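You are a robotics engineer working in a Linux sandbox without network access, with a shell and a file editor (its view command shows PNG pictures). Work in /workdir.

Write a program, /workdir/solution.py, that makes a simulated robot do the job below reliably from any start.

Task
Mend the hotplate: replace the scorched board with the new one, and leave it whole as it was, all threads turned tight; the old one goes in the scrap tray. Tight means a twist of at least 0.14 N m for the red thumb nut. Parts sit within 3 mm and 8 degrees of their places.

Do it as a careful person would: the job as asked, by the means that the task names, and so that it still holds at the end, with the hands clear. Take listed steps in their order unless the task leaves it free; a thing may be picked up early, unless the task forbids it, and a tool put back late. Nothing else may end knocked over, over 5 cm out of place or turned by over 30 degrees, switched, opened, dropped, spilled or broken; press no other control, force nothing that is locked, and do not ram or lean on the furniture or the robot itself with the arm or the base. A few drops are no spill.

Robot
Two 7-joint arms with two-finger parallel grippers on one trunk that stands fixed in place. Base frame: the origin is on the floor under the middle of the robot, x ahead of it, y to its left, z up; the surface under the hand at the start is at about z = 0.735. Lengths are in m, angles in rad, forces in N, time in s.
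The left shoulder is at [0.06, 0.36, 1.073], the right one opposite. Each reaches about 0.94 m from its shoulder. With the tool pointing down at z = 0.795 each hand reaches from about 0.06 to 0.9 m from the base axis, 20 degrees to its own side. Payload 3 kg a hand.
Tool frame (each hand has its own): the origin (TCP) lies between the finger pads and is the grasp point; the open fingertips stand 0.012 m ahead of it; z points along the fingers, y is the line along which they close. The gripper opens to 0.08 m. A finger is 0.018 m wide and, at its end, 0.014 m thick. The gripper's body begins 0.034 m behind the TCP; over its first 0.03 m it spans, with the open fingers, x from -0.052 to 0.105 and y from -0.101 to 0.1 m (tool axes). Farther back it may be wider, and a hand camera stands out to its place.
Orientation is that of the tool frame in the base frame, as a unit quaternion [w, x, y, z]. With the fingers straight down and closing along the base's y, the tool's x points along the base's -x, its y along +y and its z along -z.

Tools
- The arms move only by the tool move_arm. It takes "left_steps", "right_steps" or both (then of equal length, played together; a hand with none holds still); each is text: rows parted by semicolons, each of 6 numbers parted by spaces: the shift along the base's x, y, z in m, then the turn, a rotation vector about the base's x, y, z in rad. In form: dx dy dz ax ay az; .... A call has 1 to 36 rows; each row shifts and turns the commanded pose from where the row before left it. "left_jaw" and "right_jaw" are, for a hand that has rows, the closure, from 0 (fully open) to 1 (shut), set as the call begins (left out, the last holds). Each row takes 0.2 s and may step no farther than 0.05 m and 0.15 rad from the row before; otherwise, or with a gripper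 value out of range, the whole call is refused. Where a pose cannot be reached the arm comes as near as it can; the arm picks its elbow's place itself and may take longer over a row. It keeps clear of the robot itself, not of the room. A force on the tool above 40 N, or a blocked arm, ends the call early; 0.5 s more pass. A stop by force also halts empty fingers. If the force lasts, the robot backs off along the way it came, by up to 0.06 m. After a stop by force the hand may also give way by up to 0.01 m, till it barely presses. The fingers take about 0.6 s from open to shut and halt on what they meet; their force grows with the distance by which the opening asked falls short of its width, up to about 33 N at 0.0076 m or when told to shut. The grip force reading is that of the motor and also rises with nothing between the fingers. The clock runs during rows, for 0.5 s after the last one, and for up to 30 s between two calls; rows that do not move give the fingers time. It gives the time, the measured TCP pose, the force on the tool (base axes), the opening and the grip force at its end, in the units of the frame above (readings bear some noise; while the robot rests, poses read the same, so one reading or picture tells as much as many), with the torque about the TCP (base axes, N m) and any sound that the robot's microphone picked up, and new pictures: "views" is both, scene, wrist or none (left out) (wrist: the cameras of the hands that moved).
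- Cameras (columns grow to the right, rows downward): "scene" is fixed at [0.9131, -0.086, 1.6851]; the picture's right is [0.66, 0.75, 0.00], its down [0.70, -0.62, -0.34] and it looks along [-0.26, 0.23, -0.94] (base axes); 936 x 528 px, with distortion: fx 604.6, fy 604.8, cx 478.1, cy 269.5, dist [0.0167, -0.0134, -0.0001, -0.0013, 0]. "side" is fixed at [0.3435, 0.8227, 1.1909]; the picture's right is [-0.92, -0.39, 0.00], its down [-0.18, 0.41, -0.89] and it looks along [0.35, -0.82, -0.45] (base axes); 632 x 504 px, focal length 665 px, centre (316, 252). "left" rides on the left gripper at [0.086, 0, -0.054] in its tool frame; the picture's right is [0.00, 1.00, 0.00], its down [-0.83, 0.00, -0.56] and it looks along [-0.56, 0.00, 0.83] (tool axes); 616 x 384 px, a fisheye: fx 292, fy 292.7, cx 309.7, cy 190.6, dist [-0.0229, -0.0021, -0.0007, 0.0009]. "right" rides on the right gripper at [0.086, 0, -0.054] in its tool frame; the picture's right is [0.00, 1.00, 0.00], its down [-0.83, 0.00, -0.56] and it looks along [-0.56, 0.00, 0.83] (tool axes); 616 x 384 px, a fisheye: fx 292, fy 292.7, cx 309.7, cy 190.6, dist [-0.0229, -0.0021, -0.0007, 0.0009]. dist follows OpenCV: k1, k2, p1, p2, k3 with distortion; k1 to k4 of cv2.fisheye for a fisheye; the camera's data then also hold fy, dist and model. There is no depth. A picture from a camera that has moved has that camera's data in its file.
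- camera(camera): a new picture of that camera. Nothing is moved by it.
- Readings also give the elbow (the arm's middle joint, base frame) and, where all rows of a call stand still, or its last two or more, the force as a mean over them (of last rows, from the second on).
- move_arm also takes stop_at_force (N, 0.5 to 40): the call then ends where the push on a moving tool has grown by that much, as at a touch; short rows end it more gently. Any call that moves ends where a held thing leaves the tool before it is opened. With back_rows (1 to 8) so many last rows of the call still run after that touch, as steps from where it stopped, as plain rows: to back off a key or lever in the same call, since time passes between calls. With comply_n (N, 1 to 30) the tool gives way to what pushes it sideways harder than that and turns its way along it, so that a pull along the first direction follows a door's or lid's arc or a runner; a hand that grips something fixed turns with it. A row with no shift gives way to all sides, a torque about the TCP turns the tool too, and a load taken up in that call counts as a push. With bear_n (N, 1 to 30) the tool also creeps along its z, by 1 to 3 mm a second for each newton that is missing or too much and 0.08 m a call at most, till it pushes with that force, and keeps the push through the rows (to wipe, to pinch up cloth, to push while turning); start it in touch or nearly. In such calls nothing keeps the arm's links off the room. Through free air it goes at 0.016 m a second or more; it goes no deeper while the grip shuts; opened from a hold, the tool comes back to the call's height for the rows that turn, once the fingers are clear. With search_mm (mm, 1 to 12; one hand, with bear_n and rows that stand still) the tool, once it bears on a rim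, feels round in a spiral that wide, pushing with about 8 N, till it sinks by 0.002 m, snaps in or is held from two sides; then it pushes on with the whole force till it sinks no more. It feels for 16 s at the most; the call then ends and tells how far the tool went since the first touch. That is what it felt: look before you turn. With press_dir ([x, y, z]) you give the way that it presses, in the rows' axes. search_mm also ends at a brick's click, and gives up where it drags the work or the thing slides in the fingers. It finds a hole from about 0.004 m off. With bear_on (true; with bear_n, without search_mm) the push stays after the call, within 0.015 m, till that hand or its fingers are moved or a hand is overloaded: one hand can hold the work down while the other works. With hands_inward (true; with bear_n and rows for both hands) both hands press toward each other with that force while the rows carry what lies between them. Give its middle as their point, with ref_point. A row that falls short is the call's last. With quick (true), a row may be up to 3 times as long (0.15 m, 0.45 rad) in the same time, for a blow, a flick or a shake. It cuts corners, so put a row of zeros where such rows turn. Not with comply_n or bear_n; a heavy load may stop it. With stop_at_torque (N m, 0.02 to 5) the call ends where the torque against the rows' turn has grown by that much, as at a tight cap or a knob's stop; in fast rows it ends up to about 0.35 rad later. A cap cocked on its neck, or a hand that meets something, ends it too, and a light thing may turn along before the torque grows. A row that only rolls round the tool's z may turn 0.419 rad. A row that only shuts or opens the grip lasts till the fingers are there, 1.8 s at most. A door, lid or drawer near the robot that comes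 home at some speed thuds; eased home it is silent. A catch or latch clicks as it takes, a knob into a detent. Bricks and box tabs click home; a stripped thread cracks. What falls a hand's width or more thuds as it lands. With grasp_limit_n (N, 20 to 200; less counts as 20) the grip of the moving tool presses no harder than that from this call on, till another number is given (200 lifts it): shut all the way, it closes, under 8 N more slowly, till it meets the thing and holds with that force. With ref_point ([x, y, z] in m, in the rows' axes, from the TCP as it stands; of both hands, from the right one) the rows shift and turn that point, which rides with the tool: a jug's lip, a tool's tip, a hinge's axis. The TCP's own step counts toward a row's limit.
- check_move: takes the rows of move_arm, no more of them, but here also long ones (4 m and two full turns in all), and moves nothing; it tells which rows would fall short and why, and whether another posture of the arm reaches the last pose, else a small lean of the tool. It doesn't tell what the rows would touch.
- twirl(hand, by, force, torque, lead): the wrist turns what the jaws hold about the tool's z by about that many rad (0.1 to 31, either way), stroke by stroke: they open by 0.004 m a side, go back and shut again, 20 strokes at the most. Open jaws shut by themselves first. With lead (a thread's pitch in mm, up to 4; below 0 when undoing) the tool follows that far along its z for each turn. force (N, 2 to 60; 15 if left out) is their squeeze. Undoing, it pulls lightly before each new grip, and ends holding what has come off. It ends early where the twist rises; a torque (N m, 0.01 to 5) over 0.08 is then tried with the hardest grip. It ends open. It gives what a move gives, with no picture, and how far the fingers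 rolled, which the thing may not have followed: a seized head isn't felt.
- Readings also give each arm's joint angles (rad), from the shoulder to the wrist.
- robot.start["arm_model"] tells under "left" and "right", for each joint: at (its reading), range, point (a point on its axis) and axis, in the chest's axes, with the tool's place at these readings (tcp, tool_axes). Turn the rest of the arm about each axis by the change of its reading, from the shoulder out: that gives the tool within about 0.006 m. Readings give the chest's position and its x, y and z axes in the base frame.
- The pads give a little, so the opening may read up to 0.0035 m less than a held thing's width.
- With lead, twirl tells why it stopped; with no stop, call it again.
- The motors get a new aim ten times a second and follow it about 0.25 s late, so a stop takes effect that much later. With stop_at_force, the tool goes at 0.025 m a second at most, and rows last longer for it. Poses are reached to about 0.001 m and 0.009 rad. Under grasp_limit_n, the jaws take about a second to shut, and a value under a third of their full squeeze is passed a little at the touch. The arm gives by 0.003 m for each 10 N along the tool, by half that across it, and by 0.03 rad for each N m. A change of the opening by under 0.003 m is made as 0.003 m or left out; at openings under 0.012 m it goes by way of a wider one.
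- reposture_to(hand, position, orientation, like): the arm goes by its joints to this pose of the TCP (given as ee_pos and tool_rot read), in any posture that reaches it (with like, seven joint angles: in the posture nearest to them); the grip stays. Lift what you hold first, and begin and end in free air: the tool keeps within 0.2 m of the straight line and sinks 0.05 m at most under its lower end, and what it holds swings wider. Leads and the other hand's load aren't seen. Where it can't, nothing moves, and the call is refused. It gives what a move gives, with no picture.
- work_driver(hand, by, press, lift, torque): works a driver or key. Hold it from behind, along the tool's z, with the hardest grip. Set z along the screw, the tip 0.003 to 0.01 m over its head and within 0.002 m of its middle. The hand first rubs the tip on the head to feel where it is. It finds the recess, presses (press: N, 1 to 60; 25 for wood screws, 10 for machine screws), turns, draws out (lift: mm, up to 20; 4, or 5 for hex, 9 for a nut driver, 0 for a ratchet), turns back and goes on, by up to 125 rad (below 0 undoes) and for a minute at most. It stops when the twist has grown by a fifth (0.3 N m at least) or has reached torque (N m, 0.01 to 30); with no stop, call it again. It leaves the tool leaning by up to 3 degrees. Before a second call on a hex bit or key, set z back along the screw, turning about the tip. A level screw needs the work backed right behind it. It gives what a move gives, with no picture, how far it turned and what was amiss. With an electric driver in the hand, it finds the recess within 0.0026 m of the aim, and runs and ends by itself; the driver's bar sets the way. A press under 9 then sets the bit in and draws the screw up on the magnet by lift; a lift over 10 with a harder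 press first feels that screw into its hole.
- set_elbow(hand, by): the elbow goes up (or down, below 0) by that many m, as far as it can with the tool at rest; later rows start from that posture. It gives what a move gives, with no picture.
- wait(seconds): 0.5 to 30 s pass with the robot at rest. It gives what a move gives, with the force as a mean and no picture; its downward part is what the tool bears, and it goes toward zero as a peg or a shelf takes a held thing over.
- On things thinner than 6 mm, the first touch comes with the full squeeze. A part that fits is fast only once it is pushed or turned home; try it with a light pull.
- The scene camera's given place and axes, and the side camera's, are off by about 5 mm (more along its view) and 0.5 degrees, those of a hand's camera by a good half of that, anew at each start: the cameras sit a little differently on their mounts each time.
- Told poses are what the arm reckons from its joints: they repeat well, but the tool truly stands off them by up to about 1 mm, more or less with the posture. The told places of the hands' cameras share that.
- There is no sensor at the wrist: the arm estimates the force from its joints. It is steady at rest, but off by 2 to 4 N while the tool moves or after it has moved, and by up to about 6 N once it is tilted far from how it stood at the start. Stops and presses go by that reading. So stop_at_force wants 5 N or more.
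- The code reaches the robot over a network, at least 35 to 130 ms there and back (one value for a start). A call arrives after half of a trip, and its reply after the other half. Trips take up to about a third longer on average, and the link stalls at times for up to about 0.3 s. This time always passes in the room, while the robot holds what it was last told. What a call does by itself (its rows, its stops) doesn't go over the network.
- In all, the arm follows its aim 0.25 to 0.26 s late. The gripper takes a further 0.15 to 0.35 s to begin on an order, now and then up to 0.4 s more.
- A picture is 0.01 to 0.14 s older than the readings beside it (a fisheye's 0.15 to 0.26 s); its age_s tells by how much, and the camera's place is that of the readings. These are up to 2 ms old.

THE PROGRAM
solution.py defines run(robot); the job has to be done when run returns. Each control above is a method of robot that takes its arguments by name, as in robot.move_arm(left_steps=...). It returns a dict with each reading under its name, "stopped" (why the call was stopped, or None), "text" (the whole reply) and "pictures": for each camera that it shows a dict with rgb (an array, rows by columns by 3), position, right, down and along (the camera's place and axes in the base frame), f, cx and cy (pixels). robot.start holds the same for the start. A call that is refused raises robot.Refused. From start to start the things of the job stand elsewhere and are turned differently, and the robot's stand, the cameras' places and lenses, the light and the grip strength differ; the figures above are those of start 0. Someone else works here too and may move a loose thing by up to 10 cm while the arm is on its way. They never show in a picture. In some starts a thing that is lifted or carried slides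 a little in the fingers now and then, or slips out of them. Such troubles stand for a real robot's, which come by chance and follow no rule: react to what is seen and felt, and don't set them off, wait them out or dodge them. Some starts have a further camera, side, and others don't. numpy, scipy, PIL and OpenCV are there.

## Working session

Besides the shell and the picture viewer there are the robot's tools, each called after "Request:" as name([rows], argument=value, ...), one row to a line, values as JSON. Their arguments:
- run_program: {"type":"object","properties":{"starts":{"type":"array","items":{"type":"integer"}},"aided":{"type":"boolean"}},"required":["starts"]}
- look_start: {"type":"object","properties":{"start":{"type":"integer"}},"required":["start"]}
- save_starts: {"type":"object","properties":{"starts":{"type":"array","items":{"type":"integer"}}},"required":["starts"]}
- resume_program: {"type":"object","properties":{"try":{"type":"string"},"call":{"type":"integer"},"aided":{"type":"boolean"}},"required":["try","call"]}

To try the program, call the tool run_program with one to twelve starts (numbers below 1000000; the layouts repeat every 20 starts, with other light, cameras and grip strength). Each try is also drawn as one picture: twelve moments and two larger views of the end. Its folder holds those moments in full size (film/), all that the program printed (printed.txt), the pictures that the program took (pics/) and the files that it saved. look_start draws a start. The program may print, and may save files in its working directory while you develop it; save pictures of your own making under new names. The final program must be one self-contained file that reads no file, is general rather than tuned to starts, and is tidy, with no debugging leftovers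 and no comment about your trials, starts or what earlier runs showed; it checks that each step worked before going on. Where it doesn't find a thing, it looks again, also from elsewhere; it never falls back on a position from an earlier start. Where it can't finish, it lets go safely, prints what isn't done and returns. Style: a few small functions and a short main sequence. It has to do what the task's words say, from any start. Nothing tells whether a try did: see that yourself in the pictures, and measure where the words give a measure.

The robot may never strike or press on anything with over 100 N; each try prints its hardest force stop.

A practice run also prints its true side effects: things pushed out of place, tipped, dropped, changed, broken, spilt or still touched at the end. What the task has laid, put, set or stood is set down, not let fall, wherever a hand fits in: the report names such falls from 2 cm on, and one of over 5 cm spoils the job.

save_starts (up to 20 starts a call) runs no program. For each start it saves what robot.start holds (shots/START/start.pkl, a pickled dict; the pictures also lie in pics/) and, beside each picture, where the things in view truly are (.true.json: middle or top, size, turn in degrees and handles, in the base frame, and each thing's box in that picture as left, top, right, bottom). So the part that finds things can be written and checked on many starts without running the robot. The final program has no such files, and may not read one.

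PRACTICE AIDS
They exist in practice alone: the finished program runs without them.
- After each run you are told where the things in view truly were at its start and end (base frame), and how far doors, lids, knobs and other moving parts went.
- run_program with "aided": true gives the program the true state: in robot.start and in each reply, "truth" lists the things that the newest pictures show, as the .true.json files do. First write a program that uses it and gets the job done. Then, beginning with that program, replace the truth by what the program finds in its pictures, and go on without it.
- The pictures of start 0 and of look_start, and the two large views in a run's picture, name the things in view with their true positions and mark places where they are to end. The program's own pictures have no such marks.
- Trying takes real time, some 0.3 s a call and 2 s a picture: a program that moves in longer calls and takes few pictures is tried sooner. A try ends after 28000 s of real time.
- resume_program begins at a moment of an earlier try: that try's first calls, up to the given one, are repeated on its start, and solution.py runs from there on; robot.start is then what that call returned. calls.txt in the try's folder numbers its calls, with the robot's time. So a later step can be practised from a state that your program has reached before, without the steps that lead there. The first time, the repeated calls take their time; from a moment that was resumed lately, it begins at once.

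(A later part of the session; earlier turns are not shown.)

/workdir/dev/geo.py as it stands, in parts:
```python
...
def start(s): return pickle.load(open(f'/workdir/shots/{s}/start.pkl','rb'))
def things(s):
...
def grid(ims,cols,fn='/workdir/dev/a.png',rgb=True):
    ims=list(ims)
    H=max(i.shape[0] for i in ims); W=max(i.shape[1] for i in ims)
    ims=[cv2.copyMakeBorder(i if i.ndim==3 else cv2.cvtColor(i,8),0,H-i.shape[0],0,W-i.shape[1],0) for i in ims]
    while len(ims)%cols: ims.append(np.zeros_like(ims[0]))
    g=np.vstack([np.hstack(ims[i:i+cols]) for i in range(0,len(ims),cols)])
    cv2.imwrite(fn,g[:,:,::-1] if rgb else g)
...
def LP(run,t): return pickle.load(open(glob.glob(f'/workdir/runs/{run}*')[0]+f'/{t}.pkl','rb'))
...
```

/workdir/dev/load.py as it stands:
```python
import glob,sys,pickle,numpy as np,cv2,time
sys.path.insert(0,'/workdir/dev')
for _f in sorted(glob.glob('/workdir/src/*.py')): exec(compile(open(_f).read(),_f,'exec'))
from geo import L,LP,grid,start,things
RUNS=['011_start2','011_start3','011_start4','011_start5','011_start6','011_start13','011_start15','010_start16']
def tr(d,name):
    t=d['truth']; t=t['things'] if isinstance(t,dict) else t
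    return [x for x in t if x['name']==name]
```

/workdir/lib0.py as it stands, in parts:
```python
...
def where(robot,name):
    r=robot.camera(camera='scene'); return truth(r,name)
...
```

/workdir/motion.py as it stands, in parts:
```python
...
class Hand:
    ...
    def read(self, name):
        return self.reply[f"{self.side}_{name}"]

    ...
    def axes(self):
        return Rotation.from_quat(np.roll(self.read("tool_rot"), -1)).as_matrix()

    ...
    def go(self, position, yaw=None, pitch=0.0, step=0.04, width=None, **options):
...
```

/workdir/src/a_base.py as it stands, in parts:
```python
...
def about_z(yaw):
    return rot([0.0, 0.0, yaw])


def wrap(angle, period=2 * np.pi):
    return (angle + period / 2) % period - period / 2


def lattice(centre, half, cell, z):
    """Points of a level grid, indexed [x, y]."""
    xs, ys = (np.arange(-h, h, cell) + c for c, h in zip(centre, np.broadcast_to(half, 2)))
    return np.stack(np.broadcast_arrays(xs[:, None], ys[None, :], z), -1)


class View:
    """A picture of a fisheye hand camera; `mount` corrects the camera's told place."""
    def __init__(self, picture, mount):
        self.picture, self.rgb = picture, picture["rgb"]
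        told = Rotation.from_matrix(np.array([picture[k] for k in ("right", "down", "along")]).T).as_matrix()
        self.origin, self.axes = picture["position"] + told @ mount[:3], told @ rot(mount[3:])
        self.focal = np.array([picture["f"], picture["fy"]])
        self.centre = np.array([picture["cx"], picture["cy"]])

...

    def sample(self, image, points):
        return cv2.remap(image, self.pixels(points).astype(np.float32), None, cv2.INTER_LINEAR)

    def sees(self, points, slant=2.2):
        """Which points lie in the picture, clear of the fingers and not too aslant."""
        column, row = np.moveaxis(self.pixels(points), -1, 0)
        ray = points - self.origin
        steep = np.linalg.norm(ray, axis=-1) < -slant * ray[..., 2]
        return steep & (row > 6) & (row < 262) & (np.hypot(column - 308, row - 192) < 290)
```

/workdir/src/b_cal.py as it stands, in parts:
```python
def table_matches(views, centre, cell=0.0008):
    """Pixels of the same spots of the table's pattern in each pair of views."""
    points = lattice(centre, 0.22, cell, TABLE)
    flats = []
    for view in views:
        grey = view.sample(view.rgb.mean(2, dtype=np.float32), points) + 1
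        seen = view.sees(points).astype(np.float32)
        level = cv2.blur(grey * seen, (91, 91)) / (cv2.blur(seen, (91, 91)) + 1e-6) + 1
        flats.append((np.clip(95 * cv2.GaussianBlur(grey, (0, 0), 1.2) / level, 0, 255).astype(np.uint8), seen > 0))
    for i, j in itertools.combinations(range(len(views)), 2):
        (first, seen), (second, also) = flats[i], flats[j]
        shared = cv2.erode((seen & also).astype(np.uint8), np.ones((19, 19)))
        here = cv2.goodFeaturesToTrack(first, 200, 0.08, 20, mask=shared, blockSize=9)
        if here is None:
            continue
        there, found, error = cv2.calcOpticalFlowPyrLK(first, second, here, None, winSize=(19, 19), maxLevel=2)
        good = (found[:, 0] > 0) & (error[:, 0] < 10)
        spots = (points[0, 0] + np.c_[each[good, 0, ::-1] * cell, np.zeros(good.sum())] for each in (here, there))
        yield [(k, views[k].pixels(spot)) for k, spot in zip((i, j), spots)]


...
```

View /workdir/dev/a.png

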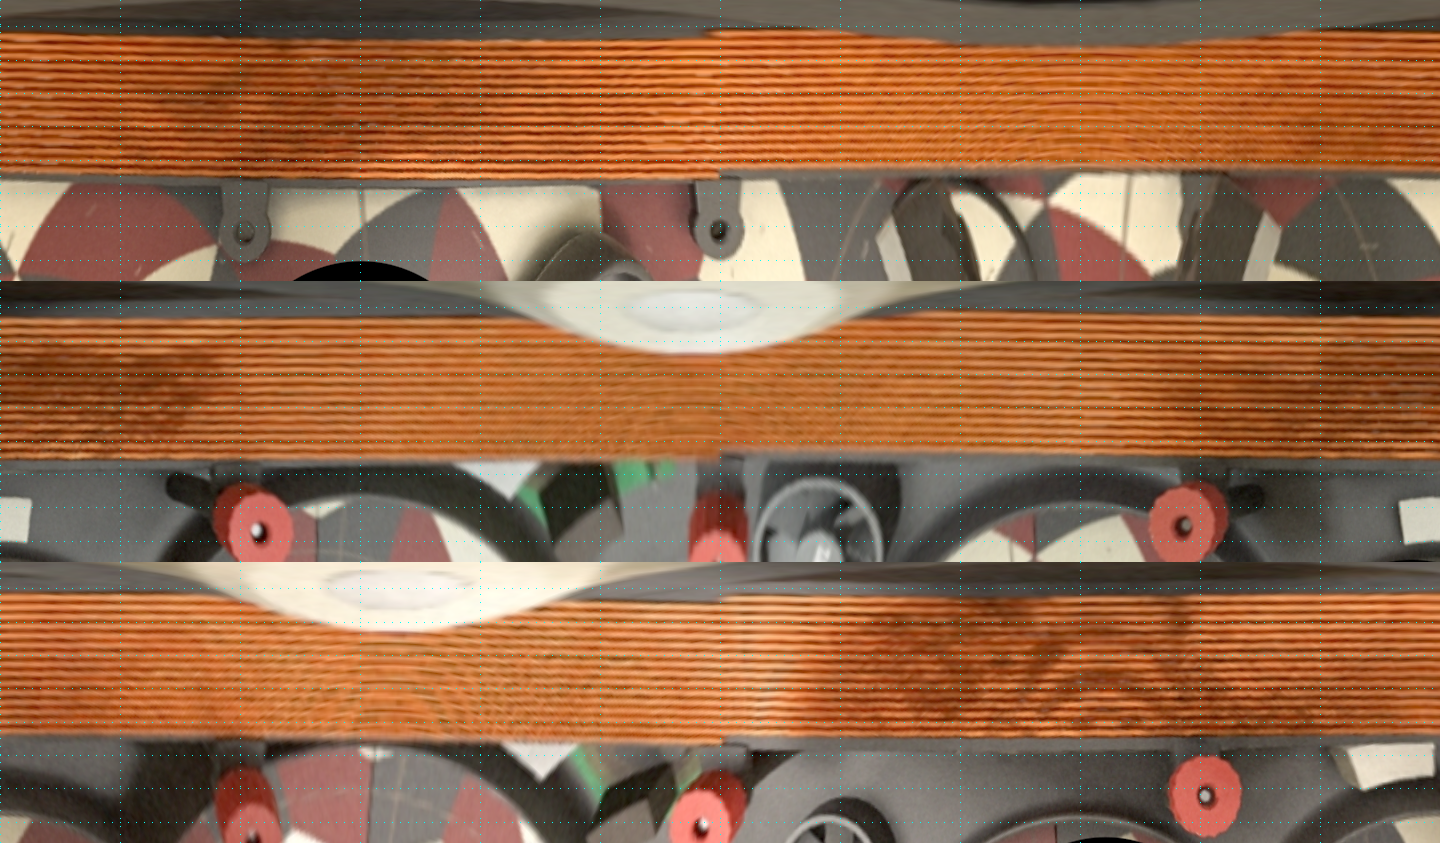

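```bash
cd /workdir && python3 - <<'E'
s=open('src/a_base.py').read()
s=s.replace('self.picture, self.rgb = picture, picture["rgb"]','self.picture, self.rgb = picture, cv2.GaussianBlur(picture["rgb"].astype(np.float32), (0, 0), 0.6)')
s=s.replace('''    def sample(self, image, points):
        return cv2.remap(image, self.pixels(points).astype(np.float32), None, cv2.INTER_LINEAR)''','''    def colours(self, points):
        pixels = self.pixels(points).astype(np.float32)
        return cv2.remap(self.rgb, pixels, None, cv2.INTER_LINEAR, borderMode=cv2.BORDER_REPLICATE)''')
open('src/a_base.py','w').write(s)
s=open('src/b_cal.py').read()
s=s.replace('view.sample(view.rgb.mean(2, dtype=np.float32), points) + 1','view.colours(points).mean(2)')
open('src/b_cal.py','w').write(s)
E
cat > src/c_fit.py <<'E'


# An outline is a list of edge points, given in mm in the thing's own frame. A row holds: place (2),
# outward normal (2), height where the edge faces the camera and where it faces away (2), and the
# colour step from outside to inside (3; zeros for a step of any kind).
RED, GREEN, ORANGE, LIGHT, ANY = np.array([[.5, -1, .5], [-.6, 1, -.4], [.8, -.1, -.7], [.3, .3, .3], [0, 0, 0]])


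def edges(places, normals, z, tint):
    places, normals = np.asarray(places) / 1000, np.asarray(normals)
    rest = np.tile([*np.broadcast_to(z, 2) / 1000, *tint], (len(places), 1))
    return np.c_[places.real, places.imag, normals.real, normals.imag, rest]


def ring(radius, z, tint, count, centre=0j, growth=0.0):
    turns = (np.arange(count) + 0.5) / count
    normals = np.exp(2j * np.pi * turns)
    return edges(centre + (radius + growth * turns) * normals, normals, z, tint)


def box(length, width, z, tint, spacing, centre=0j):
    sides = []
    for normal, depth, span in ((1, length, width), (1j, width, length), (-1, length, width), (-1j, width, length)):
        count = round(span / spacing)
        along = ((np.arange(count) + 0.5) / count - 0.5) * span
        sides.append(edges(centre + normal * (depth / 2 + 1j * along), np.full(count, normal + 0j), z, tint))
    return np.vstack(sides)


def joined(*outlines):
    return np.vstack(outlines)


POSTS = 82 * np.exp(2j * np.pi * np.arange(3) / 3)
NUT = joined(ring(10.9, (0, 12), RED, 40), ring(3, 12, ANY, 12))
SENSOR = joined(ring(12, (0, 11.5), LIGHT, 40), ring(10.5, 13, ANY, 16), ring(5, 13, ANY, 16))
WINDING = joined(ring(62.8, 7.5, ORANGE, 48, growth=2.6), ring(21, 7.5, -ORANGE, 16, growth=2.6))
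COIL = joined(WINDING, ring(17, 18, ANY, 16), ring(6, 18, -LIGHT, 12),
              *(ring(radius, 7, ANY, 20, lug) for lug in POSTS for radius in (3.8, 9)))
DUCT = box(40, 32, 21.5, ANY, 3)
SINK = joined(*(box(36, 2, 19.6, LIGHT, 4, complex(0, y)) for y in np.linspace(-11, 11, 5)))
BOARD = joined(box(100, 58, 1.6, GREEN, 4, 20 + 4j), SINK, *(ring(3, 1.6, -GREEN, 8, 20 + x + 25j) for x in (-44, 44)))
TRAY = box(150, 110, (0, 22), ORANGE, 10)
STUD = joined(ring(2.5, (43, 50), LIGHT, 24), ring(1.5, 52, LIGHT, 8))
FITTINGS = joined(box(16, 31, 25, LIGHT, 4, -77 - 3.5j), ring(31, 25, LIGHT, 24, 119 + 45j))


def placed(outline, centre, z=0.0):
    return outline + np.r_[centre.real, centre.imag, 0, 0, z, z, 0, 0, 0] / 1000


BASE = joined(FITTINGS, *(placed(STUD, post) for post in POSTS))
WHOLE = joined(FITTINGS, placed(WINDING, 0j, 36), *(placed(NUT, post, 43) for post in POSTS))


def agreement(view, outline, poses, gap):
    """How well the view shows the outline at each pose (x, y, z, yaw), from -1 to 1."""
    spin = np.exp(1j * poses[:, 3:])
    flat = poses[:, :1] + 1j * poses[:, 1:2] + spin * (outline[:, 0] + 1j * outline[:, 1])
    normal = spin * (outline[:, 2] + 1j * outline[:, 3])
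    facing = np.cos(np.angle(normal / (complex(*view.origin[:2]) - flat)))
    z = poses[:, 2:3] + outline[:, 4] + (outline[:, 5] - outline[:, 4]) * np.clip(0.5 - 1.5 * facing, 0, 1)
    inner, outer = (view.colours(np.stack([p.real, p.imag, z], -1)) for p in (flat - gap * normal, flat + gap * normal))
    step, tint = inner - outer, outline[:, 6:]
    strength = np.where(tint.any(1), (step * tint).sum(-1), 0.4 * np.linalg.norm(step, axis=-1))
    return (strength / (np.abs(strength) + 15)).mean(1)


def refine(views, outline, pose, gap, free=(1, 1, 0, 1)):
    """Climbs from a rough pose to the best one nearby; `free` tells which of x, y, z, yaw may change."""
    size = np.hypot(*outline[:, :2].T).max()
    moves = np.array(list(itertools.product(*((0, -1, 1) if f else (0,) for f in free)))) / [1, 1, 1, size]
    pixel = np.linalg.norm(views[0].origin - pose[:3]) / views[0].focal[0]
    step = gap / 2
    while step > 0.00004:
        for _ in range(4):
            poses = pose + step * moves
            best = sum(agreement(view, outline, poses, max(2 * step, pixel)) for view in views).argmax()
            pose = poses[best]
            if best == 0:
                break
        step /= 1.6
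    return pose, np.mean([agreement(view, outline, pose[None], 2 * pixel) for view in views])


def search(view, outline, pose, reach, turn, gap):
    """The best pose of an outline within `reach` and `turn` of a pose, and how well it agrees."""
    size = np.hypot(*outline[:, :2].T).max()
    spots = lattice(pose[:2], reach, 1.3 * gap, pose[2]).reshape(-1, 3)
    spots = spots[view.sees(spots, 3.0)] if reach > 0.03 else spots
    yaws = pose[3] + np.linspace(-turn, turn, 2 * int(turn * size / gap / 1.5) + 1) if turn * size > 1.5 * gap else pose[3:]
    poses = np.vstack([pose, *(np.c_[spots, np.full(len(spots), yaw)] for yaw in yaws)])
    sparse, scores = outline[::max(1, len(outline) // 40)], []
    for chunk in np.array_split(poses, len(poses) // 2000 + 1):
        scores.append(agreement(view, sparse, chunk, gap))
    best = poses[np.argsort(-np.concatenate(scores))[:8]]
    return max((refine([view], outline, each, gap, (1, 1, 0, turn)) for each in best), key=lambda fit: fit[1])
E
cat >> dev/load.py <<'E'
np.set_printoptions(suppress=True,linewidth=220)
MOUNT=pickle.load(open('/workdir/dev/mounts.pkl','rb'))
X1=np.array([1.4,2.2,3.55,-0.5,2.6,-2.5])*1e-3
def VW(run,tag):
    d=LP(run,tag); m=MOUNT.get(run,X1)
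    if run.startswith('01') and f"012_start{run.split('start')[1]}" in MOUNT: m=MOUNT[f"012_start{run.split('start')[1]}"]
    return View(d['pic'],m),d
def tpose(t):
    off={'heating coil':(-0.0115,0),'new board':(-0.02,-0.004),'scorched board':(-0.02,-0.004),'hotplate':(-0.03,0)}.get(t['name'],(0,0))
    y=np.radians(t['yaw']); return np.r_[np.array(t['centre'][:2])+about_z(y)[:2,:2]@off,t['foot_top_z'][0],y]
def samples(v,o,pose):
    spin=np.exp(1j*pose[3]); flat=pose[0]+1j*pose[1]+spin*(o[:,0]+1j*o[:,1]); n=spin*(o[:,2]+1j*o[:,3])
    f=np.cos(np.angle(n/(complex(*v.origin[:2])-flat))); z=pose[2]+o[:,4]+(o[:,5]-o[:,4])*np.clip(0.5-1.5*f,0,1)
    return np.stack([flat.real,flat.imag,z],-1),n
def overlay(v,o,pose,size=380,text='',g=1.3,h=None):
    u=v.pixels(samples(v,o,pose)[0]); lo,hi=np.clip(u.min(0),0,[616,384]),np.clip(u.max(0),0,[616,384]); c=(lo+hi)/2; h=h or max((hi-lo).max()*0.6,12); s=size/2/h
    im=cv2.warpAffine(v.picture['rgb'],np.array([[s,0,size/2-c[0]*s],[0,s,size/2-c[1]*s]]),(size,size),flags=cv2.INTER_CUBIC)
    im=(255*(im/255.)**(1/g)).astype(np.uint8)
    for q in (u-c)*s+size/2: cv2.circle(im,tuple((q*16).astype(int)),20,(0,255,255),-1,cv2.LINE_AA,4)
    cv2.putText(im,text,(3,14),0,0.45,(255,255,0),1); return im
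def diff(p,q): return np.round(np.r_[(p-q)[:3]*1e3,np.degrees(wrap(p[3]-q[3]))],1)
E
cat > /tmp/t.py <<'E'
import sys; sys.path.insert(0,'/workdir/dev')
from load import *
ims=[]
for run,tag,name,O,k,turn in [('007','heating coil_t','heating coil',COIL,0,.1),('007','c2','heating coil',COIL,0,.1),('007','air duct_t','air duct',DUCT,0,.1),('007','air duct_t','heat sensor',SENSOR,0,0),
  ('007','n3','new board',BOARD,0,.1),('007','b0','scorched board',BOARD,0,.1),('007','e2','hotplate',BASE,0,.1),('007','c0','hotplate',BASE,0,.1),
  ('012_start15','s1','hotplate',WHOLE,0,.1),('008','m0','red thumb nut',NUT,2,0),('007','s1','heat sensor',SENSOR,0,0),('007','d3','air duct',DUCT,0,.1)]:
    v,d=VW(run,tag); T=tpose(tr(d,name)[k]); t=time.time(); p,s=search(v,O,T,0.005,turn,0.0015)
    print(tag,name,diff(p,T),'%.2f'%s,'%.2fs'%(time.time()-t)); ims.append(overlay(v,O,p,text=f'{tag} {s:.2f}'))
grid(ims,4)
E
python3 /tmp/t.py
```

```text
heating coil_t heating coil [-0.8  0.   0.   0.4] 0.53 0.13s
c2 heating coil [-0.9  0.3  0.   0.7] 0.41 0.12s
air duct_t air duct [-0.3 -1.   0.   0.7] 0.71 0.04s
air duct_t heat sensor [ 0.1 -1.   0.   0. ] 0.59 0.03s
n3 new board [-0.4 -0.5  0.  -0. ] 0.75 0.11s
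b0 scorched board [-0.4 -0.1  0.   0.3] 0.74 0.10s
e2 hotplate [0.4 0.1 0.  0.6] 0.40 0.08s
c0 hotplate [-0.1  0.3  0.   0.5] 0.46 0.08s
s1 hotplate [ 0.6  0.1  0.  -0. ] 0.55 0.16s
m0 red thumb nut [3.5 0.  0.  0. ] 0.29 0.02s
s1 heat sensor [-0.8  0.2  0.   0. ] 0.48 0.03s
d3 air duct [ 0.5 -1.7  0.  -1.8] 0.55 0.04s
```

View /workdir/dev/a.png

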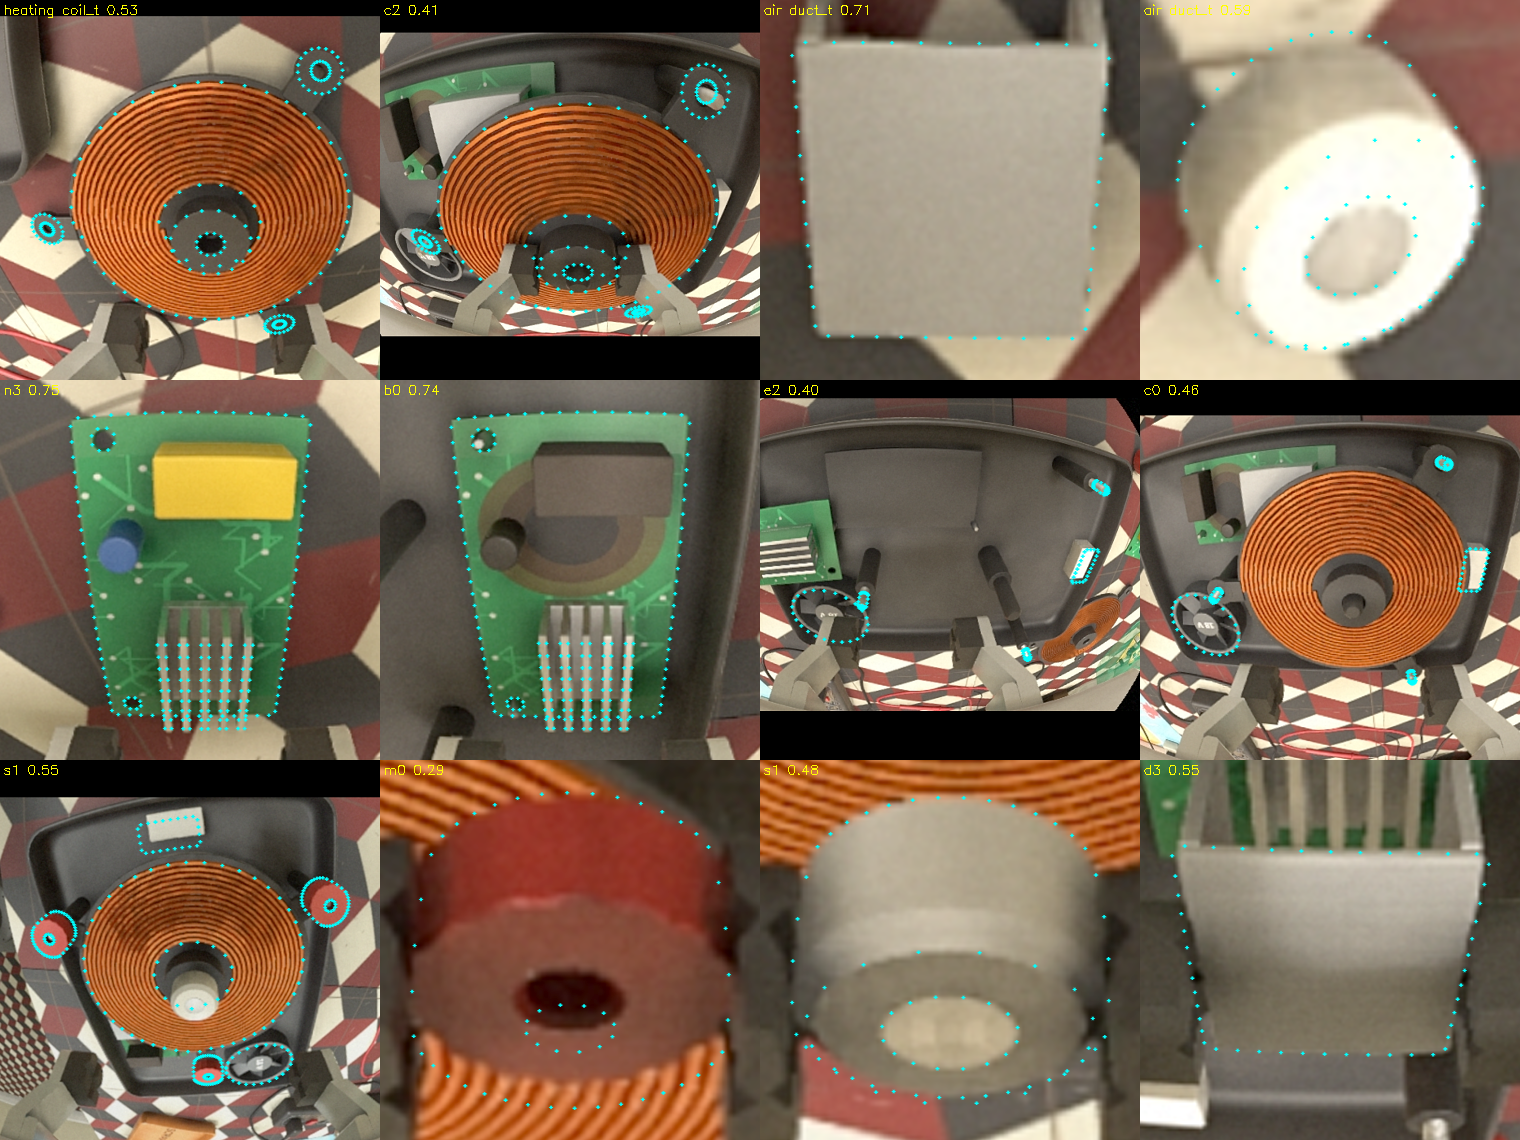

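```bash
cd /workdir && sed -i 's/np.array(\[\[.5, -1, .5\], /np.array([[.5, -1.4, .9], /' src/c_fit.py && cat > /tmp/t.py <<'E'
import sys; sys.path.insert(0,'/workdir/dev')
from load import *
from scipy.optimize import minimize
def tune(name,make,x0,data,gap=0.0005):
    f=lambda x:-np.mean([agreement(v,make(*x),p[None],gap)[0] for v,p in data])
    x=np.array(x0,float)
    for g,st in ((0.002,2),(0.001,1),(gap,0.4)):
        gap=g; x=minimize(f,x,method='Nelder-Mead',options=dict(initial_simplex=np.vstack([x,x+np.eye(len(x))*st]),xatol=0.03,fatol=1e-4)).x
    print(name,np.round(x,1),'%.2f'%-f(x))
CORE=joined(placed(WINDING,0j,36),*(placed(NUT,p,43) for p in POSTS))
W=[];S=[];N=[]
for s in (0,14,15,16,7,4):
    VD=[VW(f'012_start{s}',f's{i}') for i in range(3)]; V=[v for v,d in VD]; d=VD[0][1]
    T=tpose(tr(d,'hotplate')[0]); p,sc=refine(V,CORE,T,0.002); W+=[(v,p) for v in V]
    print(s,diff(p,T),'%.2f'%sc,*[diff(refine([v],CORE,p,0.002)[0],p) for v in V],'z',diff(refine(V,CORE,p,0.002,(1,1,1,1))[0],p)[2])
    T=tpose(tr(d,'heat sensor')[0]); q,sc=refine(V,SENSOR,T,0.002,(1,1,0,0)); S+=[(v,q) for v in V]
    print('   sensor',diff(q,T)[:2],'%.2f'%sc,*[diff(refine([v],SENSOR,q,0.002,(1,1,0,0))[0],q)[:2] for v in V])
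tune('block',lambda l,w,z,x,y:box(l,w,z,LIGHT,4,complex(x,y)),[14,28,18,-82,0],W)
tune('block sil',lambda l,w,z,x,y:box(l,w,(4,z),LIGHT,4,complex(x,y)),[14,28,18,-82,0],W)
tune('fan',lambda r,z,x,y:ring(r,z,LIGHT,32,complex(x,y)),[31,22,119,45],W)
tune('fan in',lambda r,z,x,y:ring(r,z,-LIGHT,32,complex(x,y)),[28,22,119,45],W)
tune('fan hub',lambda r,z,x,y:ring(r,z,LIGHT,32,complex(x,y)),[10,22,119,45],W)
tune('wind',lambda r,z,g:ring(r,z,ORANGE,64,growth=g),[62.8,43.5,2.6],W)
tune('wind in',lambda r,z,g:ring(r,z,-ORANGE,64,growth=g),[21,43.5,2.6],W)
tune('nut',lambda r,a,b:joined(*(ring(r,(a,b),RED,40,p) for p in POSTS)),[11,43,55],W)
tune('nut hole',lambda r,a:joined(*(ring(r,a,ANY,20,p) for p in POSTS)),[3,55],W)
tune('sensor sil',lambda r,a,b:ring(r,(a,b),LIGHT,40),[12,0,11.5],S)
tune('sensor disc',lambda r,a:ring(r,a,ANY,40),[5,13],S)
tune('sensor top',lambda r,a:ring(r,a,LIGHT,40),[10.5,12.5],S)
E
python3 /tmp/t.py
```

```text
0 [-0.1  0.9  0.   0.4] 0.67 [0.1 0.1 0.  0. ] [ 0.2  0.   0.  -0. ] [-0.2 -0.2  0.   0. ] z 0.2
   sensor [ 0.8 -0.2] 0.68 [0.3 0.2] [ 0.2 -0. ] [-0.5  0. ]
14 [ 1.1  0.8  0.  -0.2] 0.66 [0.  0.1 0.  0. ] [ 0.1 -0.1  0.   0. ] [ 0.  -0.2  0.   0.1] z -0.3
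   sensor [0.6 0.7] 0.68 [0.1 0.2] [-0.  0.] [-0.1 -0.2]
15 [ 0.5  0.1  0.  -0.1] 0.65 [-0.2 -0.1  0.  -0.1] [ 0.1  0.   0.  -0. ] [ 0.  -0.1  0.   0. ] z 0.4
   sensor [-0.2  0.2] 0.69 [0.4 0.2] [ 0.3 -0.5] [-0.5  0. ]
16 [-0.4  1.5  0.   0.4] 0.68 [-0.2  0.2  0.  -0.1] [ 0.3 -0.   0.   0.1] [ 0.2 -0.2  0.   0. ] z 0.2
   sensor [-0.1  1.6] 0.71 [0.2 0.4] [ 0.2 -0.2] [-0.3  0.1]
7 [ 1.3  0.7  0.  -0.5] 0.65 [-0.1  0.   0.  -0.1] [ 0.3  0.   0.  -0.1] [0.1 0.  0.  0.2] z 0.0
   sensor [0.8 0.4] 0.70 [0.2 0.2] [ 0.1 -0.4] [-0.3  0.1]
4 [ 0.3 -0.7  0.  -0.2] 0.68 [-0.3  0.1  0.  -0.2] [ 0.4 -0.   0.   0.1] [ 0.1 -0.2  0.   0.1] z 0.2
   sensor [ 0.3 -1. ] 0.68 [0.  0.4] [ 0.5 -0.5] [-0.4 -0. ]
block [ 15.5  29.9  17.7 -82.1   0. ] 0.65
block sil [ 15.6  29.6  17.9 -82.    0. ] 0.55
fan [ 32.   21.5 120.2  46.2] 0.60
fan in [ 28.8  21.  120.1  46.1] 0.59
fan hub [ 11.9  20.7 119.9  46.4] 0.60
wind [63.1 42.7  2.7] 0.71
wind in [21.2 42.8  2.4] 0.57
nut [11.1 46.2 54.7] 0.49
nut hole [ 3.  54.4] 0.63
sensor sil [12.1  0.6 11.2] 0.73
sensor disc [ 5.3 13.3] 0.40
sensor top [12.  11.3] 0.75
```

```bash
cd /workdir && python3 - <<'E'
s=open('src/c_fit.py').read()
a=s.index('POSTS = '); b=s.index('def agreement')
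s=s[:a]+'''def placed(outline, centre, z=0.0):
    return outline + np.r_[centre.real, centre.imag, 0, 0, z, z, 0, 0, 0] / 1000


POSTS = 82 * np.exp(2j * np.pi * np.arange(3) / 3)
NUT = joined(ring(11, (0, 11.8), RED, 40), ring(3, 11.8, ANY, 16))
SENSOR = joined(ring(12, (0.3, 11.2), LIGHT, 48), ring(5.2, 13, ANY, 16))
WINDING = joined(ring(63.1, 6.8, ORANGE, 48, growth=2.6), ring(21.1, 6.8, -ORANGE, 16, growth=2.6))
COIL = joined(WINDING, ring(17, 18, ANY, 16), ring(6, 18, -LIGHT, 12),
              *(ring(radius, 7, ANY, 20, lug) for lug in POSTS for radius in (3.8, 9)))
DUCT = box(40, 32, 21.5, ANY, 3)
BOARD = joined(box(100, 58, 1.6, GREEN, 4, 20 + 4j), box(14, 29, (1.6, 15.6), -GREEN, 4, 53 - 3.5j),
               *(box(36, 2, 19.6, LIGHT, 6, 1j * y) for y in np.linspace(-11, 11, 5)),
               *(ring(3, 1.6, -GREEN, 8, x + 25j) for x in (-24, 64)))
TRAY = box(150, 110, (0, 22), ORANGE, 10)
STUD = joined(ring(2.5, (43, 50), LIGHT, 24), ring(1.5, 52, LIGHT, 8))
FITTINGS = joined(box(16, 30, 18, LIGHT, 4, -82), ring(32, 21.5, LIGHT, 20, 120 + 46j), ring(12, 21, LIGHT, 10, 120 + 46j))
BASE = joined(FITTINGS, *(placed(STUD, post) for post in POSTS))
WHOLE = joined(FITTINGS, placed(WINDING, 0j, 36), *(placed(NUT[::2], post, 43) for post in POSTS))


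'''+s[b:]
open('src/c_fit.py','w').write(s)
E
cat > /tmp/t.py <<'E'
import sys; sys.path.insert(0,'/workdir/dev')
from load import *
for s in (0,14,15,16,7,4):
    d=LP(f'012_start{s}','o0'); v=View(d['pic'],np.zeros(6)); out=[]
    T=things(s)
    t=time.time(); p,sc=search(v,WINDING,np.array([0.68,0.15,0.771,-1.57]),0.35,0,0.005); p[2]=TABLE; p,sc2=search(v,WHOLE,p,0.006,np.pi,0.003)
    out+=['H',diff(p,tpose(T['hotplate'][0])),'%.2f %.2f %.1fs'%(sc,sc2,time.time()-t)]
    t=time.time(); q,sc=search(v,BOARD,np.array([0.68,p[1]+0.25,TABLE,0]),0.22,np.pi,0.006); out+=['B',diff(q,tpose(T['new board'][0])),'%.2f %.1fs'%(sc,time.time()-t)]
    t=time.time(); q,sc=search(v,TRAY,np.array([0.68,p[1]-0.3,TABLE,-1.57]),0.22,np.pi/2,0.008); out+=['T',diff(q,tpose(T['scrap tray'][0])),'%.2f %.1fs'%(sc,time.time()-t)]
    print(s,*out)
E
python3 /tmp/t.py
```

```text
0 H [ 0.2 -0.8  0.   0.5] 0.77 0.72 0.3s B [ 0.1 -3.2  0.  -0.4] 0.36 1.5s T [ 4.3 -1.7  0.  -0.3] 0.69 0.4s
14 H [ 5.9  2.3  0.  -0.3] 0.76 0.66 0.2s B [  20.8   43.5    0.  -173.5] 0.31 1.3s T [ 6.3 -4.2  0.   0.3] 0.75 0.4s
15 H [ 4.8 -0.2  0.   0. ] 0.77 0.73 0.2s B [  42.6   16.7    0.  -176.6] 0.30 1.2s T [ 5.3 -4.5  0.  -0.7] 0.75 0.4s
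16 H [-3.9  0.7  0.   0.4] 0.83 0.75 0.2s B [-4.9 -0.7  0.   0.5] 0.32 1.3s T [-1.3 -0.1  0.   0.8] 0.76 0.4s
7 H [-0.1 -0.5  0.  -0.3] 0.82 0.75 0.2s B [-2.9  1.9  0.   0.1] 0.35 1.3s T [ 3.1 -6.2  0.   0.7] 0.73 0.4s
4 H [-0.8 -5.   0.  -0.6] 0.84 0.78 0.2s B [ -23.    27.5    0.  -179.7] 0.30 1.1s T [-3.  -3.2  0.  -0.5] 0.74 0.4s
```

```bash
cd /workdir && python3 - <<'E'
s=open('src/c_fit.py').read()
a=s.index('BOARD = '); b=s.index('TRAY =')
s=s[:a]+'''BOARD = joined(box(100, 58, 1.6, GREEN, 4, 20 + 4j), box(14, 29, 15.6, ANY, 5, 53 - 3.5j),
               box(36, 24, 19.6, LIGHT, 5), *(ring(3, 1.6, -GREEN, 8, x + 25j) for x in (-24, 64)))
'''+s[b:]
a=s.index('    best = poses[np.argsort')
s=s[:a]+'''    poses, fits = poses[np.argsort(-np.concatenate(scores))[:2000]], []
    while len(poses) and len(fits) < 6:
        fits.append(refine([view], outline, poses[0], gap, (1, 1, 0, turn)))
        poses = poses[np.abs((poses - poses[0]) * [1, 1, 1, size]).max(1) > 2 * gap]
    return max(fits, key=lambda fit: fit[1])
'''
open('src/c_fit.py','w').write(s)
E
python3 /tmp/t.py
cat > src/d_map.py <<'E'


def bare_table(views, points):
    """Where the table is bare: two views agree on its pattern, in the colours that prevail on it."""
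    flats = [(view.colours(points), view.sees(points)) for view in views]
    agreed = np.zeros(points.shape[:2], bool)
    window = (15, 15)
    for (first, seen), (second, also) in itertools.combinations(flats, 2):
        a, b = (np.log(cv2.GaussianBlur(each, (0, 0), 0.8) + 15) for each in (first, second))
        apart = a - b - np.median((a - b)[seen & also], 0) if np.any(seen & also) else a
        apart = np.abs(apart - cv2.blur(np.clip(apart, -0.2, 0.2), window)).max(2)
        agreed |= seen & also & (cv2.dilate(apart, np.ones((5, 5))) < 0.22)
    return agreed
E
cat > /tmp/v.py <<'E'
import sys; sys.path.insert(0,'/workdir/dev')
from load import *
ims=[]
for s in (0,14,15,16,7,4):
    r=f'012_start{s}'; V=[VW(r,t)[0] for t in ('m0','m1','m2')]; H=things(s)['hotplate'][0]['centre']
    P=lattice((H[0],H[1]+0.12),(0.22,0.46),0.002,TABLE); t=time.time(); m=bare_table(V,P); print(time.time()-t)
    best=np.argmin([np.linalg.norm(P-v.origin,axis=-1) for v in V],0); im=np.choose(best[...,None],[v.colours(P) for v in V])
    im[~m]=im[~m]*0.6+np.array([0,0,110]); im[np.abs(np.linalg.norm(P[...,:2]-SHOULDER['left'],axis=-1)-0.785)<0.001]=(255,255,0); im[np.abs(np.linalg.norm(P[...,:2]-SHOULDER['right'],axis=-1)-0.785)<0.001]=(0,255,255)
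    ims.append(cv2.resize(np.clip(im,0,255).astype(np.uint8)[::-1,::-1],None,fx=1.5,fy=1.5))
grid(ims,2)
E
python3 /tmp/v.py
```

```text
0 H [ 0.2 -0.8  0.   0.4] 0.76 0.72 0.2s B [ 0.3 -2.8  0.  -0.4] 0.65 1.5s T [ 4.3 -1.7  0.  -0.2] 0.69 0.4s
14 H [ 5.9  2.2  0.  -0.3] 0.76 0.66 0.2s B [6.1 5.6 0.  0.4] 0.57 1.3s T [ 6.2 -4.1  0.   0.3] 0.75 0.4s
15 H [ 4.8 -0.2  0.   0.1] 0.77 0.73 0.2s B [ 5.2  2.1  0.  -0.3] 0.54 1.3s T [ 5.3 -4.2  0.  -0.7] 0.75 0.4s
16 H [-3.8  0.6  0.   0.4] 0.83 0.75 0.2s B [-4.8 -0.5  0.   0.3] 0.69 1.3s T [-1.3 -0.2  0.   0.8] 0.76 0.4s
7 H [-0.2 -0.5  0.  -0.3] 0.81 0.75 0.2s B [-3.1  2.   0.  -0.5] 0.55 1.3s T [ 3.  -6.1  0.   0.7] 0.73 0.4s
4 H [-0.8 -5.   0.  -0.5] 0.84 0.78 0.2s B [ 1.  -6.1  0.  -0.5] 0.62 1.3s T [-2.8 -3.3  0.  -0.4] 0.74 0.4s
0.05615687370300293
0.046878814697265625
0.04688453674316406
0.0476682186126709
0.04583144187927246
0.04896807670593262
```

View /workdir/dev/a.png

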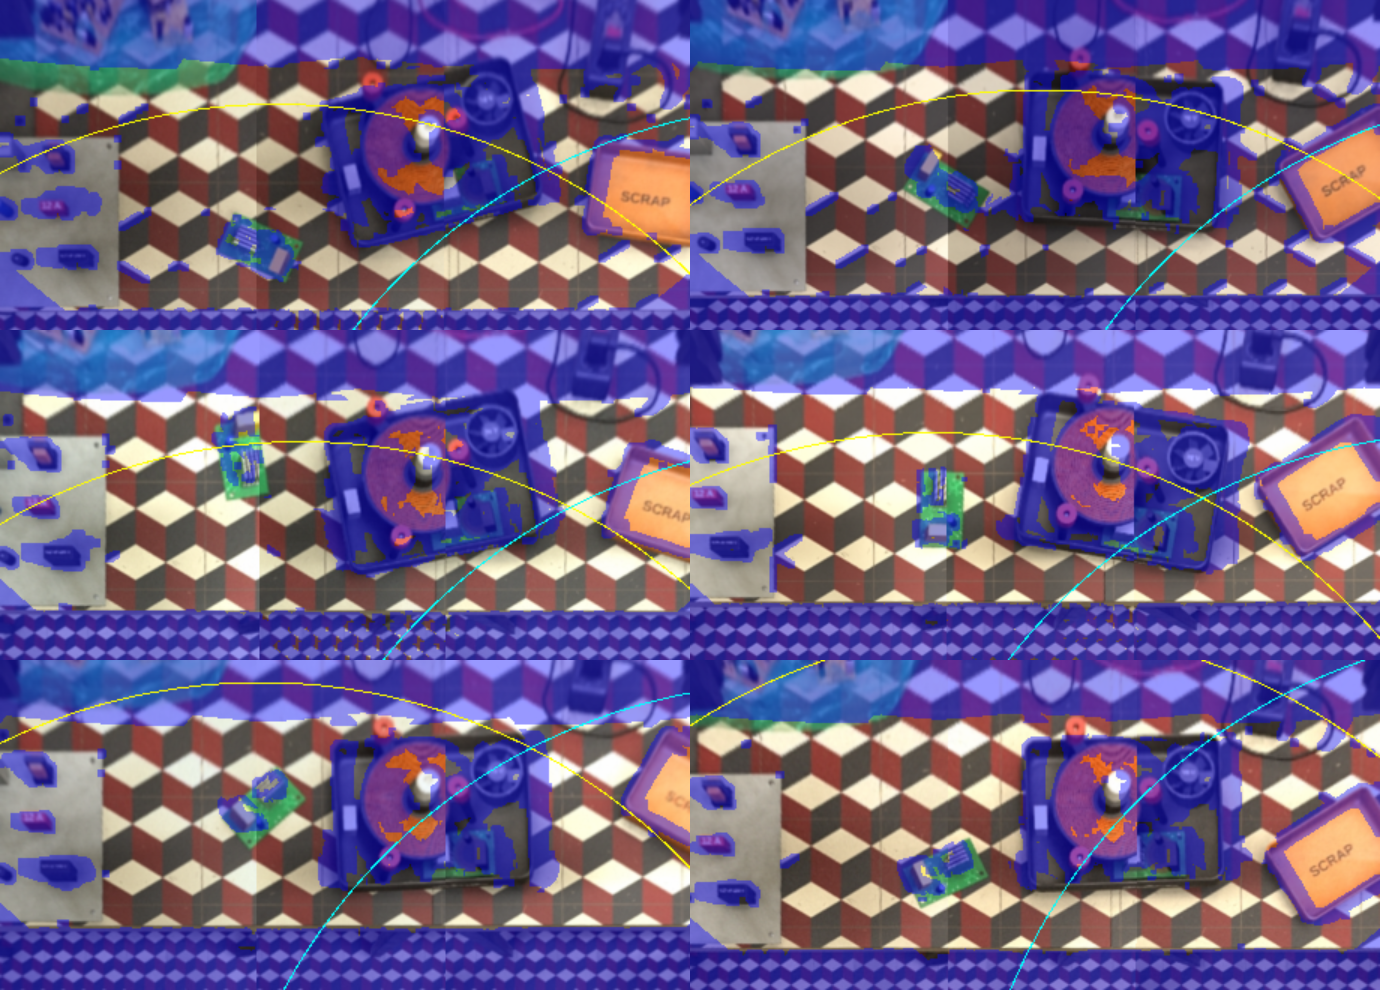

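```bash
cd /workdir
cat > solution.py <<'E'
import sys,time,pickle; sys.path.insert(0,'/workdir')
from motion import *
def run(robot):
    log=open('log.txt','w'); sys.stdout=log
    print([j['range'] for j in robot.start['arm_model']['left']['joints']] if 'joints' in robot.start['arm_model']['left'] else robot.start['arm_model']['left'])
    Lh,Rh=Hand(robot,'left'),Hand(robot,'right')
    Rh.go([0.40,-0.45,1.0])
    for p in ([0.52,0.45,0.85],[0.68,0.40,0.85],[0.80,0.44,0.85],[0.65,-0.02,0.85]):
        az=np.arctan2(p[1]-0.36,p[0]-0.06)
        for y in (2.0,2.3,2.6,-0.9,-3.7,-4.0,-4.3,-0.9):
            Lh.go([*p],az+y); Lh.reply=robot.wait(seconds=0.5)
            yaw=np.arctan2(-Lh.axes[0,1],Lh.axes[1,1]); e=wrap(yaw-Lh.yaw)
            print(p,y,'yawerr %.3f'%e,'pos',np.round((Lh.position-p)*1e3),'q',Lh.read('joint angles'),Lh.reply['time']); Lh.yaw+=e
    log.flush()
E
```

```text
(no output)
```

Request:
run_program(starts=[1], aided=true)

```text
start 1: the program ran to its end; ended at 99 s after 65 calls; force stops 0; side effects: none; picture: runs/013_start1/film.png
truly, at the start (base frame, m): hotplate middle [0.597, 0.086, 0.766], turned -96.0 degrees; new board middle [0.603, 0.334, 0.745], turned -106.0 degrees; air duct middle [0.544, 0.081, 0.756], turned -96.0 degrees; heating coil middle [0.599, 0.105, 0.78], turned -96.0 degrees; heat sensor middle [0.6, 0.116, 0.796], turned -96.0 degrees; red thumb nut middle [0.592, 0.034, 0.784], turned -96.0 degrees; red thumb nut middle [0.675, 0.15, 0.784], turned -96.0 degrees; red thumb nut middle [0.533, 0.164, 0.784], turned -96.0 degrees; scorched board middle [0.546, 0.061, 0.753], turned -96.0 degrees; scrap top [0.597, -0.194, 0.739], turned -107.0 degrees; scrap tray middle [0.597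, -0.194, 0.746], turned -107.0 degrees; soldering gun plug middle [0.768, -0.075, 0.773], turned -99.0 degrees; power strip switch middle [0.799, -0.08, 0.765], turned to 12.0 degrees (shut -12.0, open 12.0); timer knob middle [0.565, -0.426, 0.747], turned -90.0 degrees; white gear middle [0.645, -0.425, 0.745], turned -90.0 degrees; soldering gun cord middle [0.829, -0.071, 0.758]
truly, at the end (base frame, m): hotplate middle [0.597, 0.086, 0.766], turned -96.0 degrees; new board middle [0.603, 0.334, 0.745], turned -106.0 degrees; air duct middle [0.544, 0.081, 0.756], turned -96.0 degrees; heating coil middle [0.599, 0.105, 0.78], turned -96.0 degrees; heat sensor middle [0.6, 0.116, 0.796], turned -96.0 degrees; red thumb nut middle [0.592, 0.034, 0.784], turned -96.0 degrees; red thumb nut middle [0.675, 0.15, 0.784], turned -96.0 degrees; red thumb nut middle [0.533, 0.164, 0.784], turned -96.0 degrees; scorched board middle [0.546, 0.061, 0.753], turned -96.0 degrees; scrap top [0.597, -0.194, 0.739], turned -107.0 degrees; soldering gun plug middle [0.768, -0.075, 0.773], turned -99.0 degrees; power strip switch middle [0.799, -0.08, 0.765], turned to 12.0 degrees (shut -12.0, open 12.0); soldering gun cord middle [0.829, -0.071, 0.758]; scrap tray middle [0.597, -0.194, 0.746], turned -107.0 degrees; power strip middle [0.847, -0.087, 0.748], turned -99.0 degrees; contact block middle [0.532, -0.495, 0.753], turned -90.0 degrees
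truly, parts that move: power strip switch turns from -12 (shut) to 12 (open) degrees: 12 at the start, 12 to 12 on the way, 12 at the end; long nose pliers handle turns from 0 (shut) to 32 (open) degrees: 0 at the start, 0 to 0 on the way, 0 at the end
```

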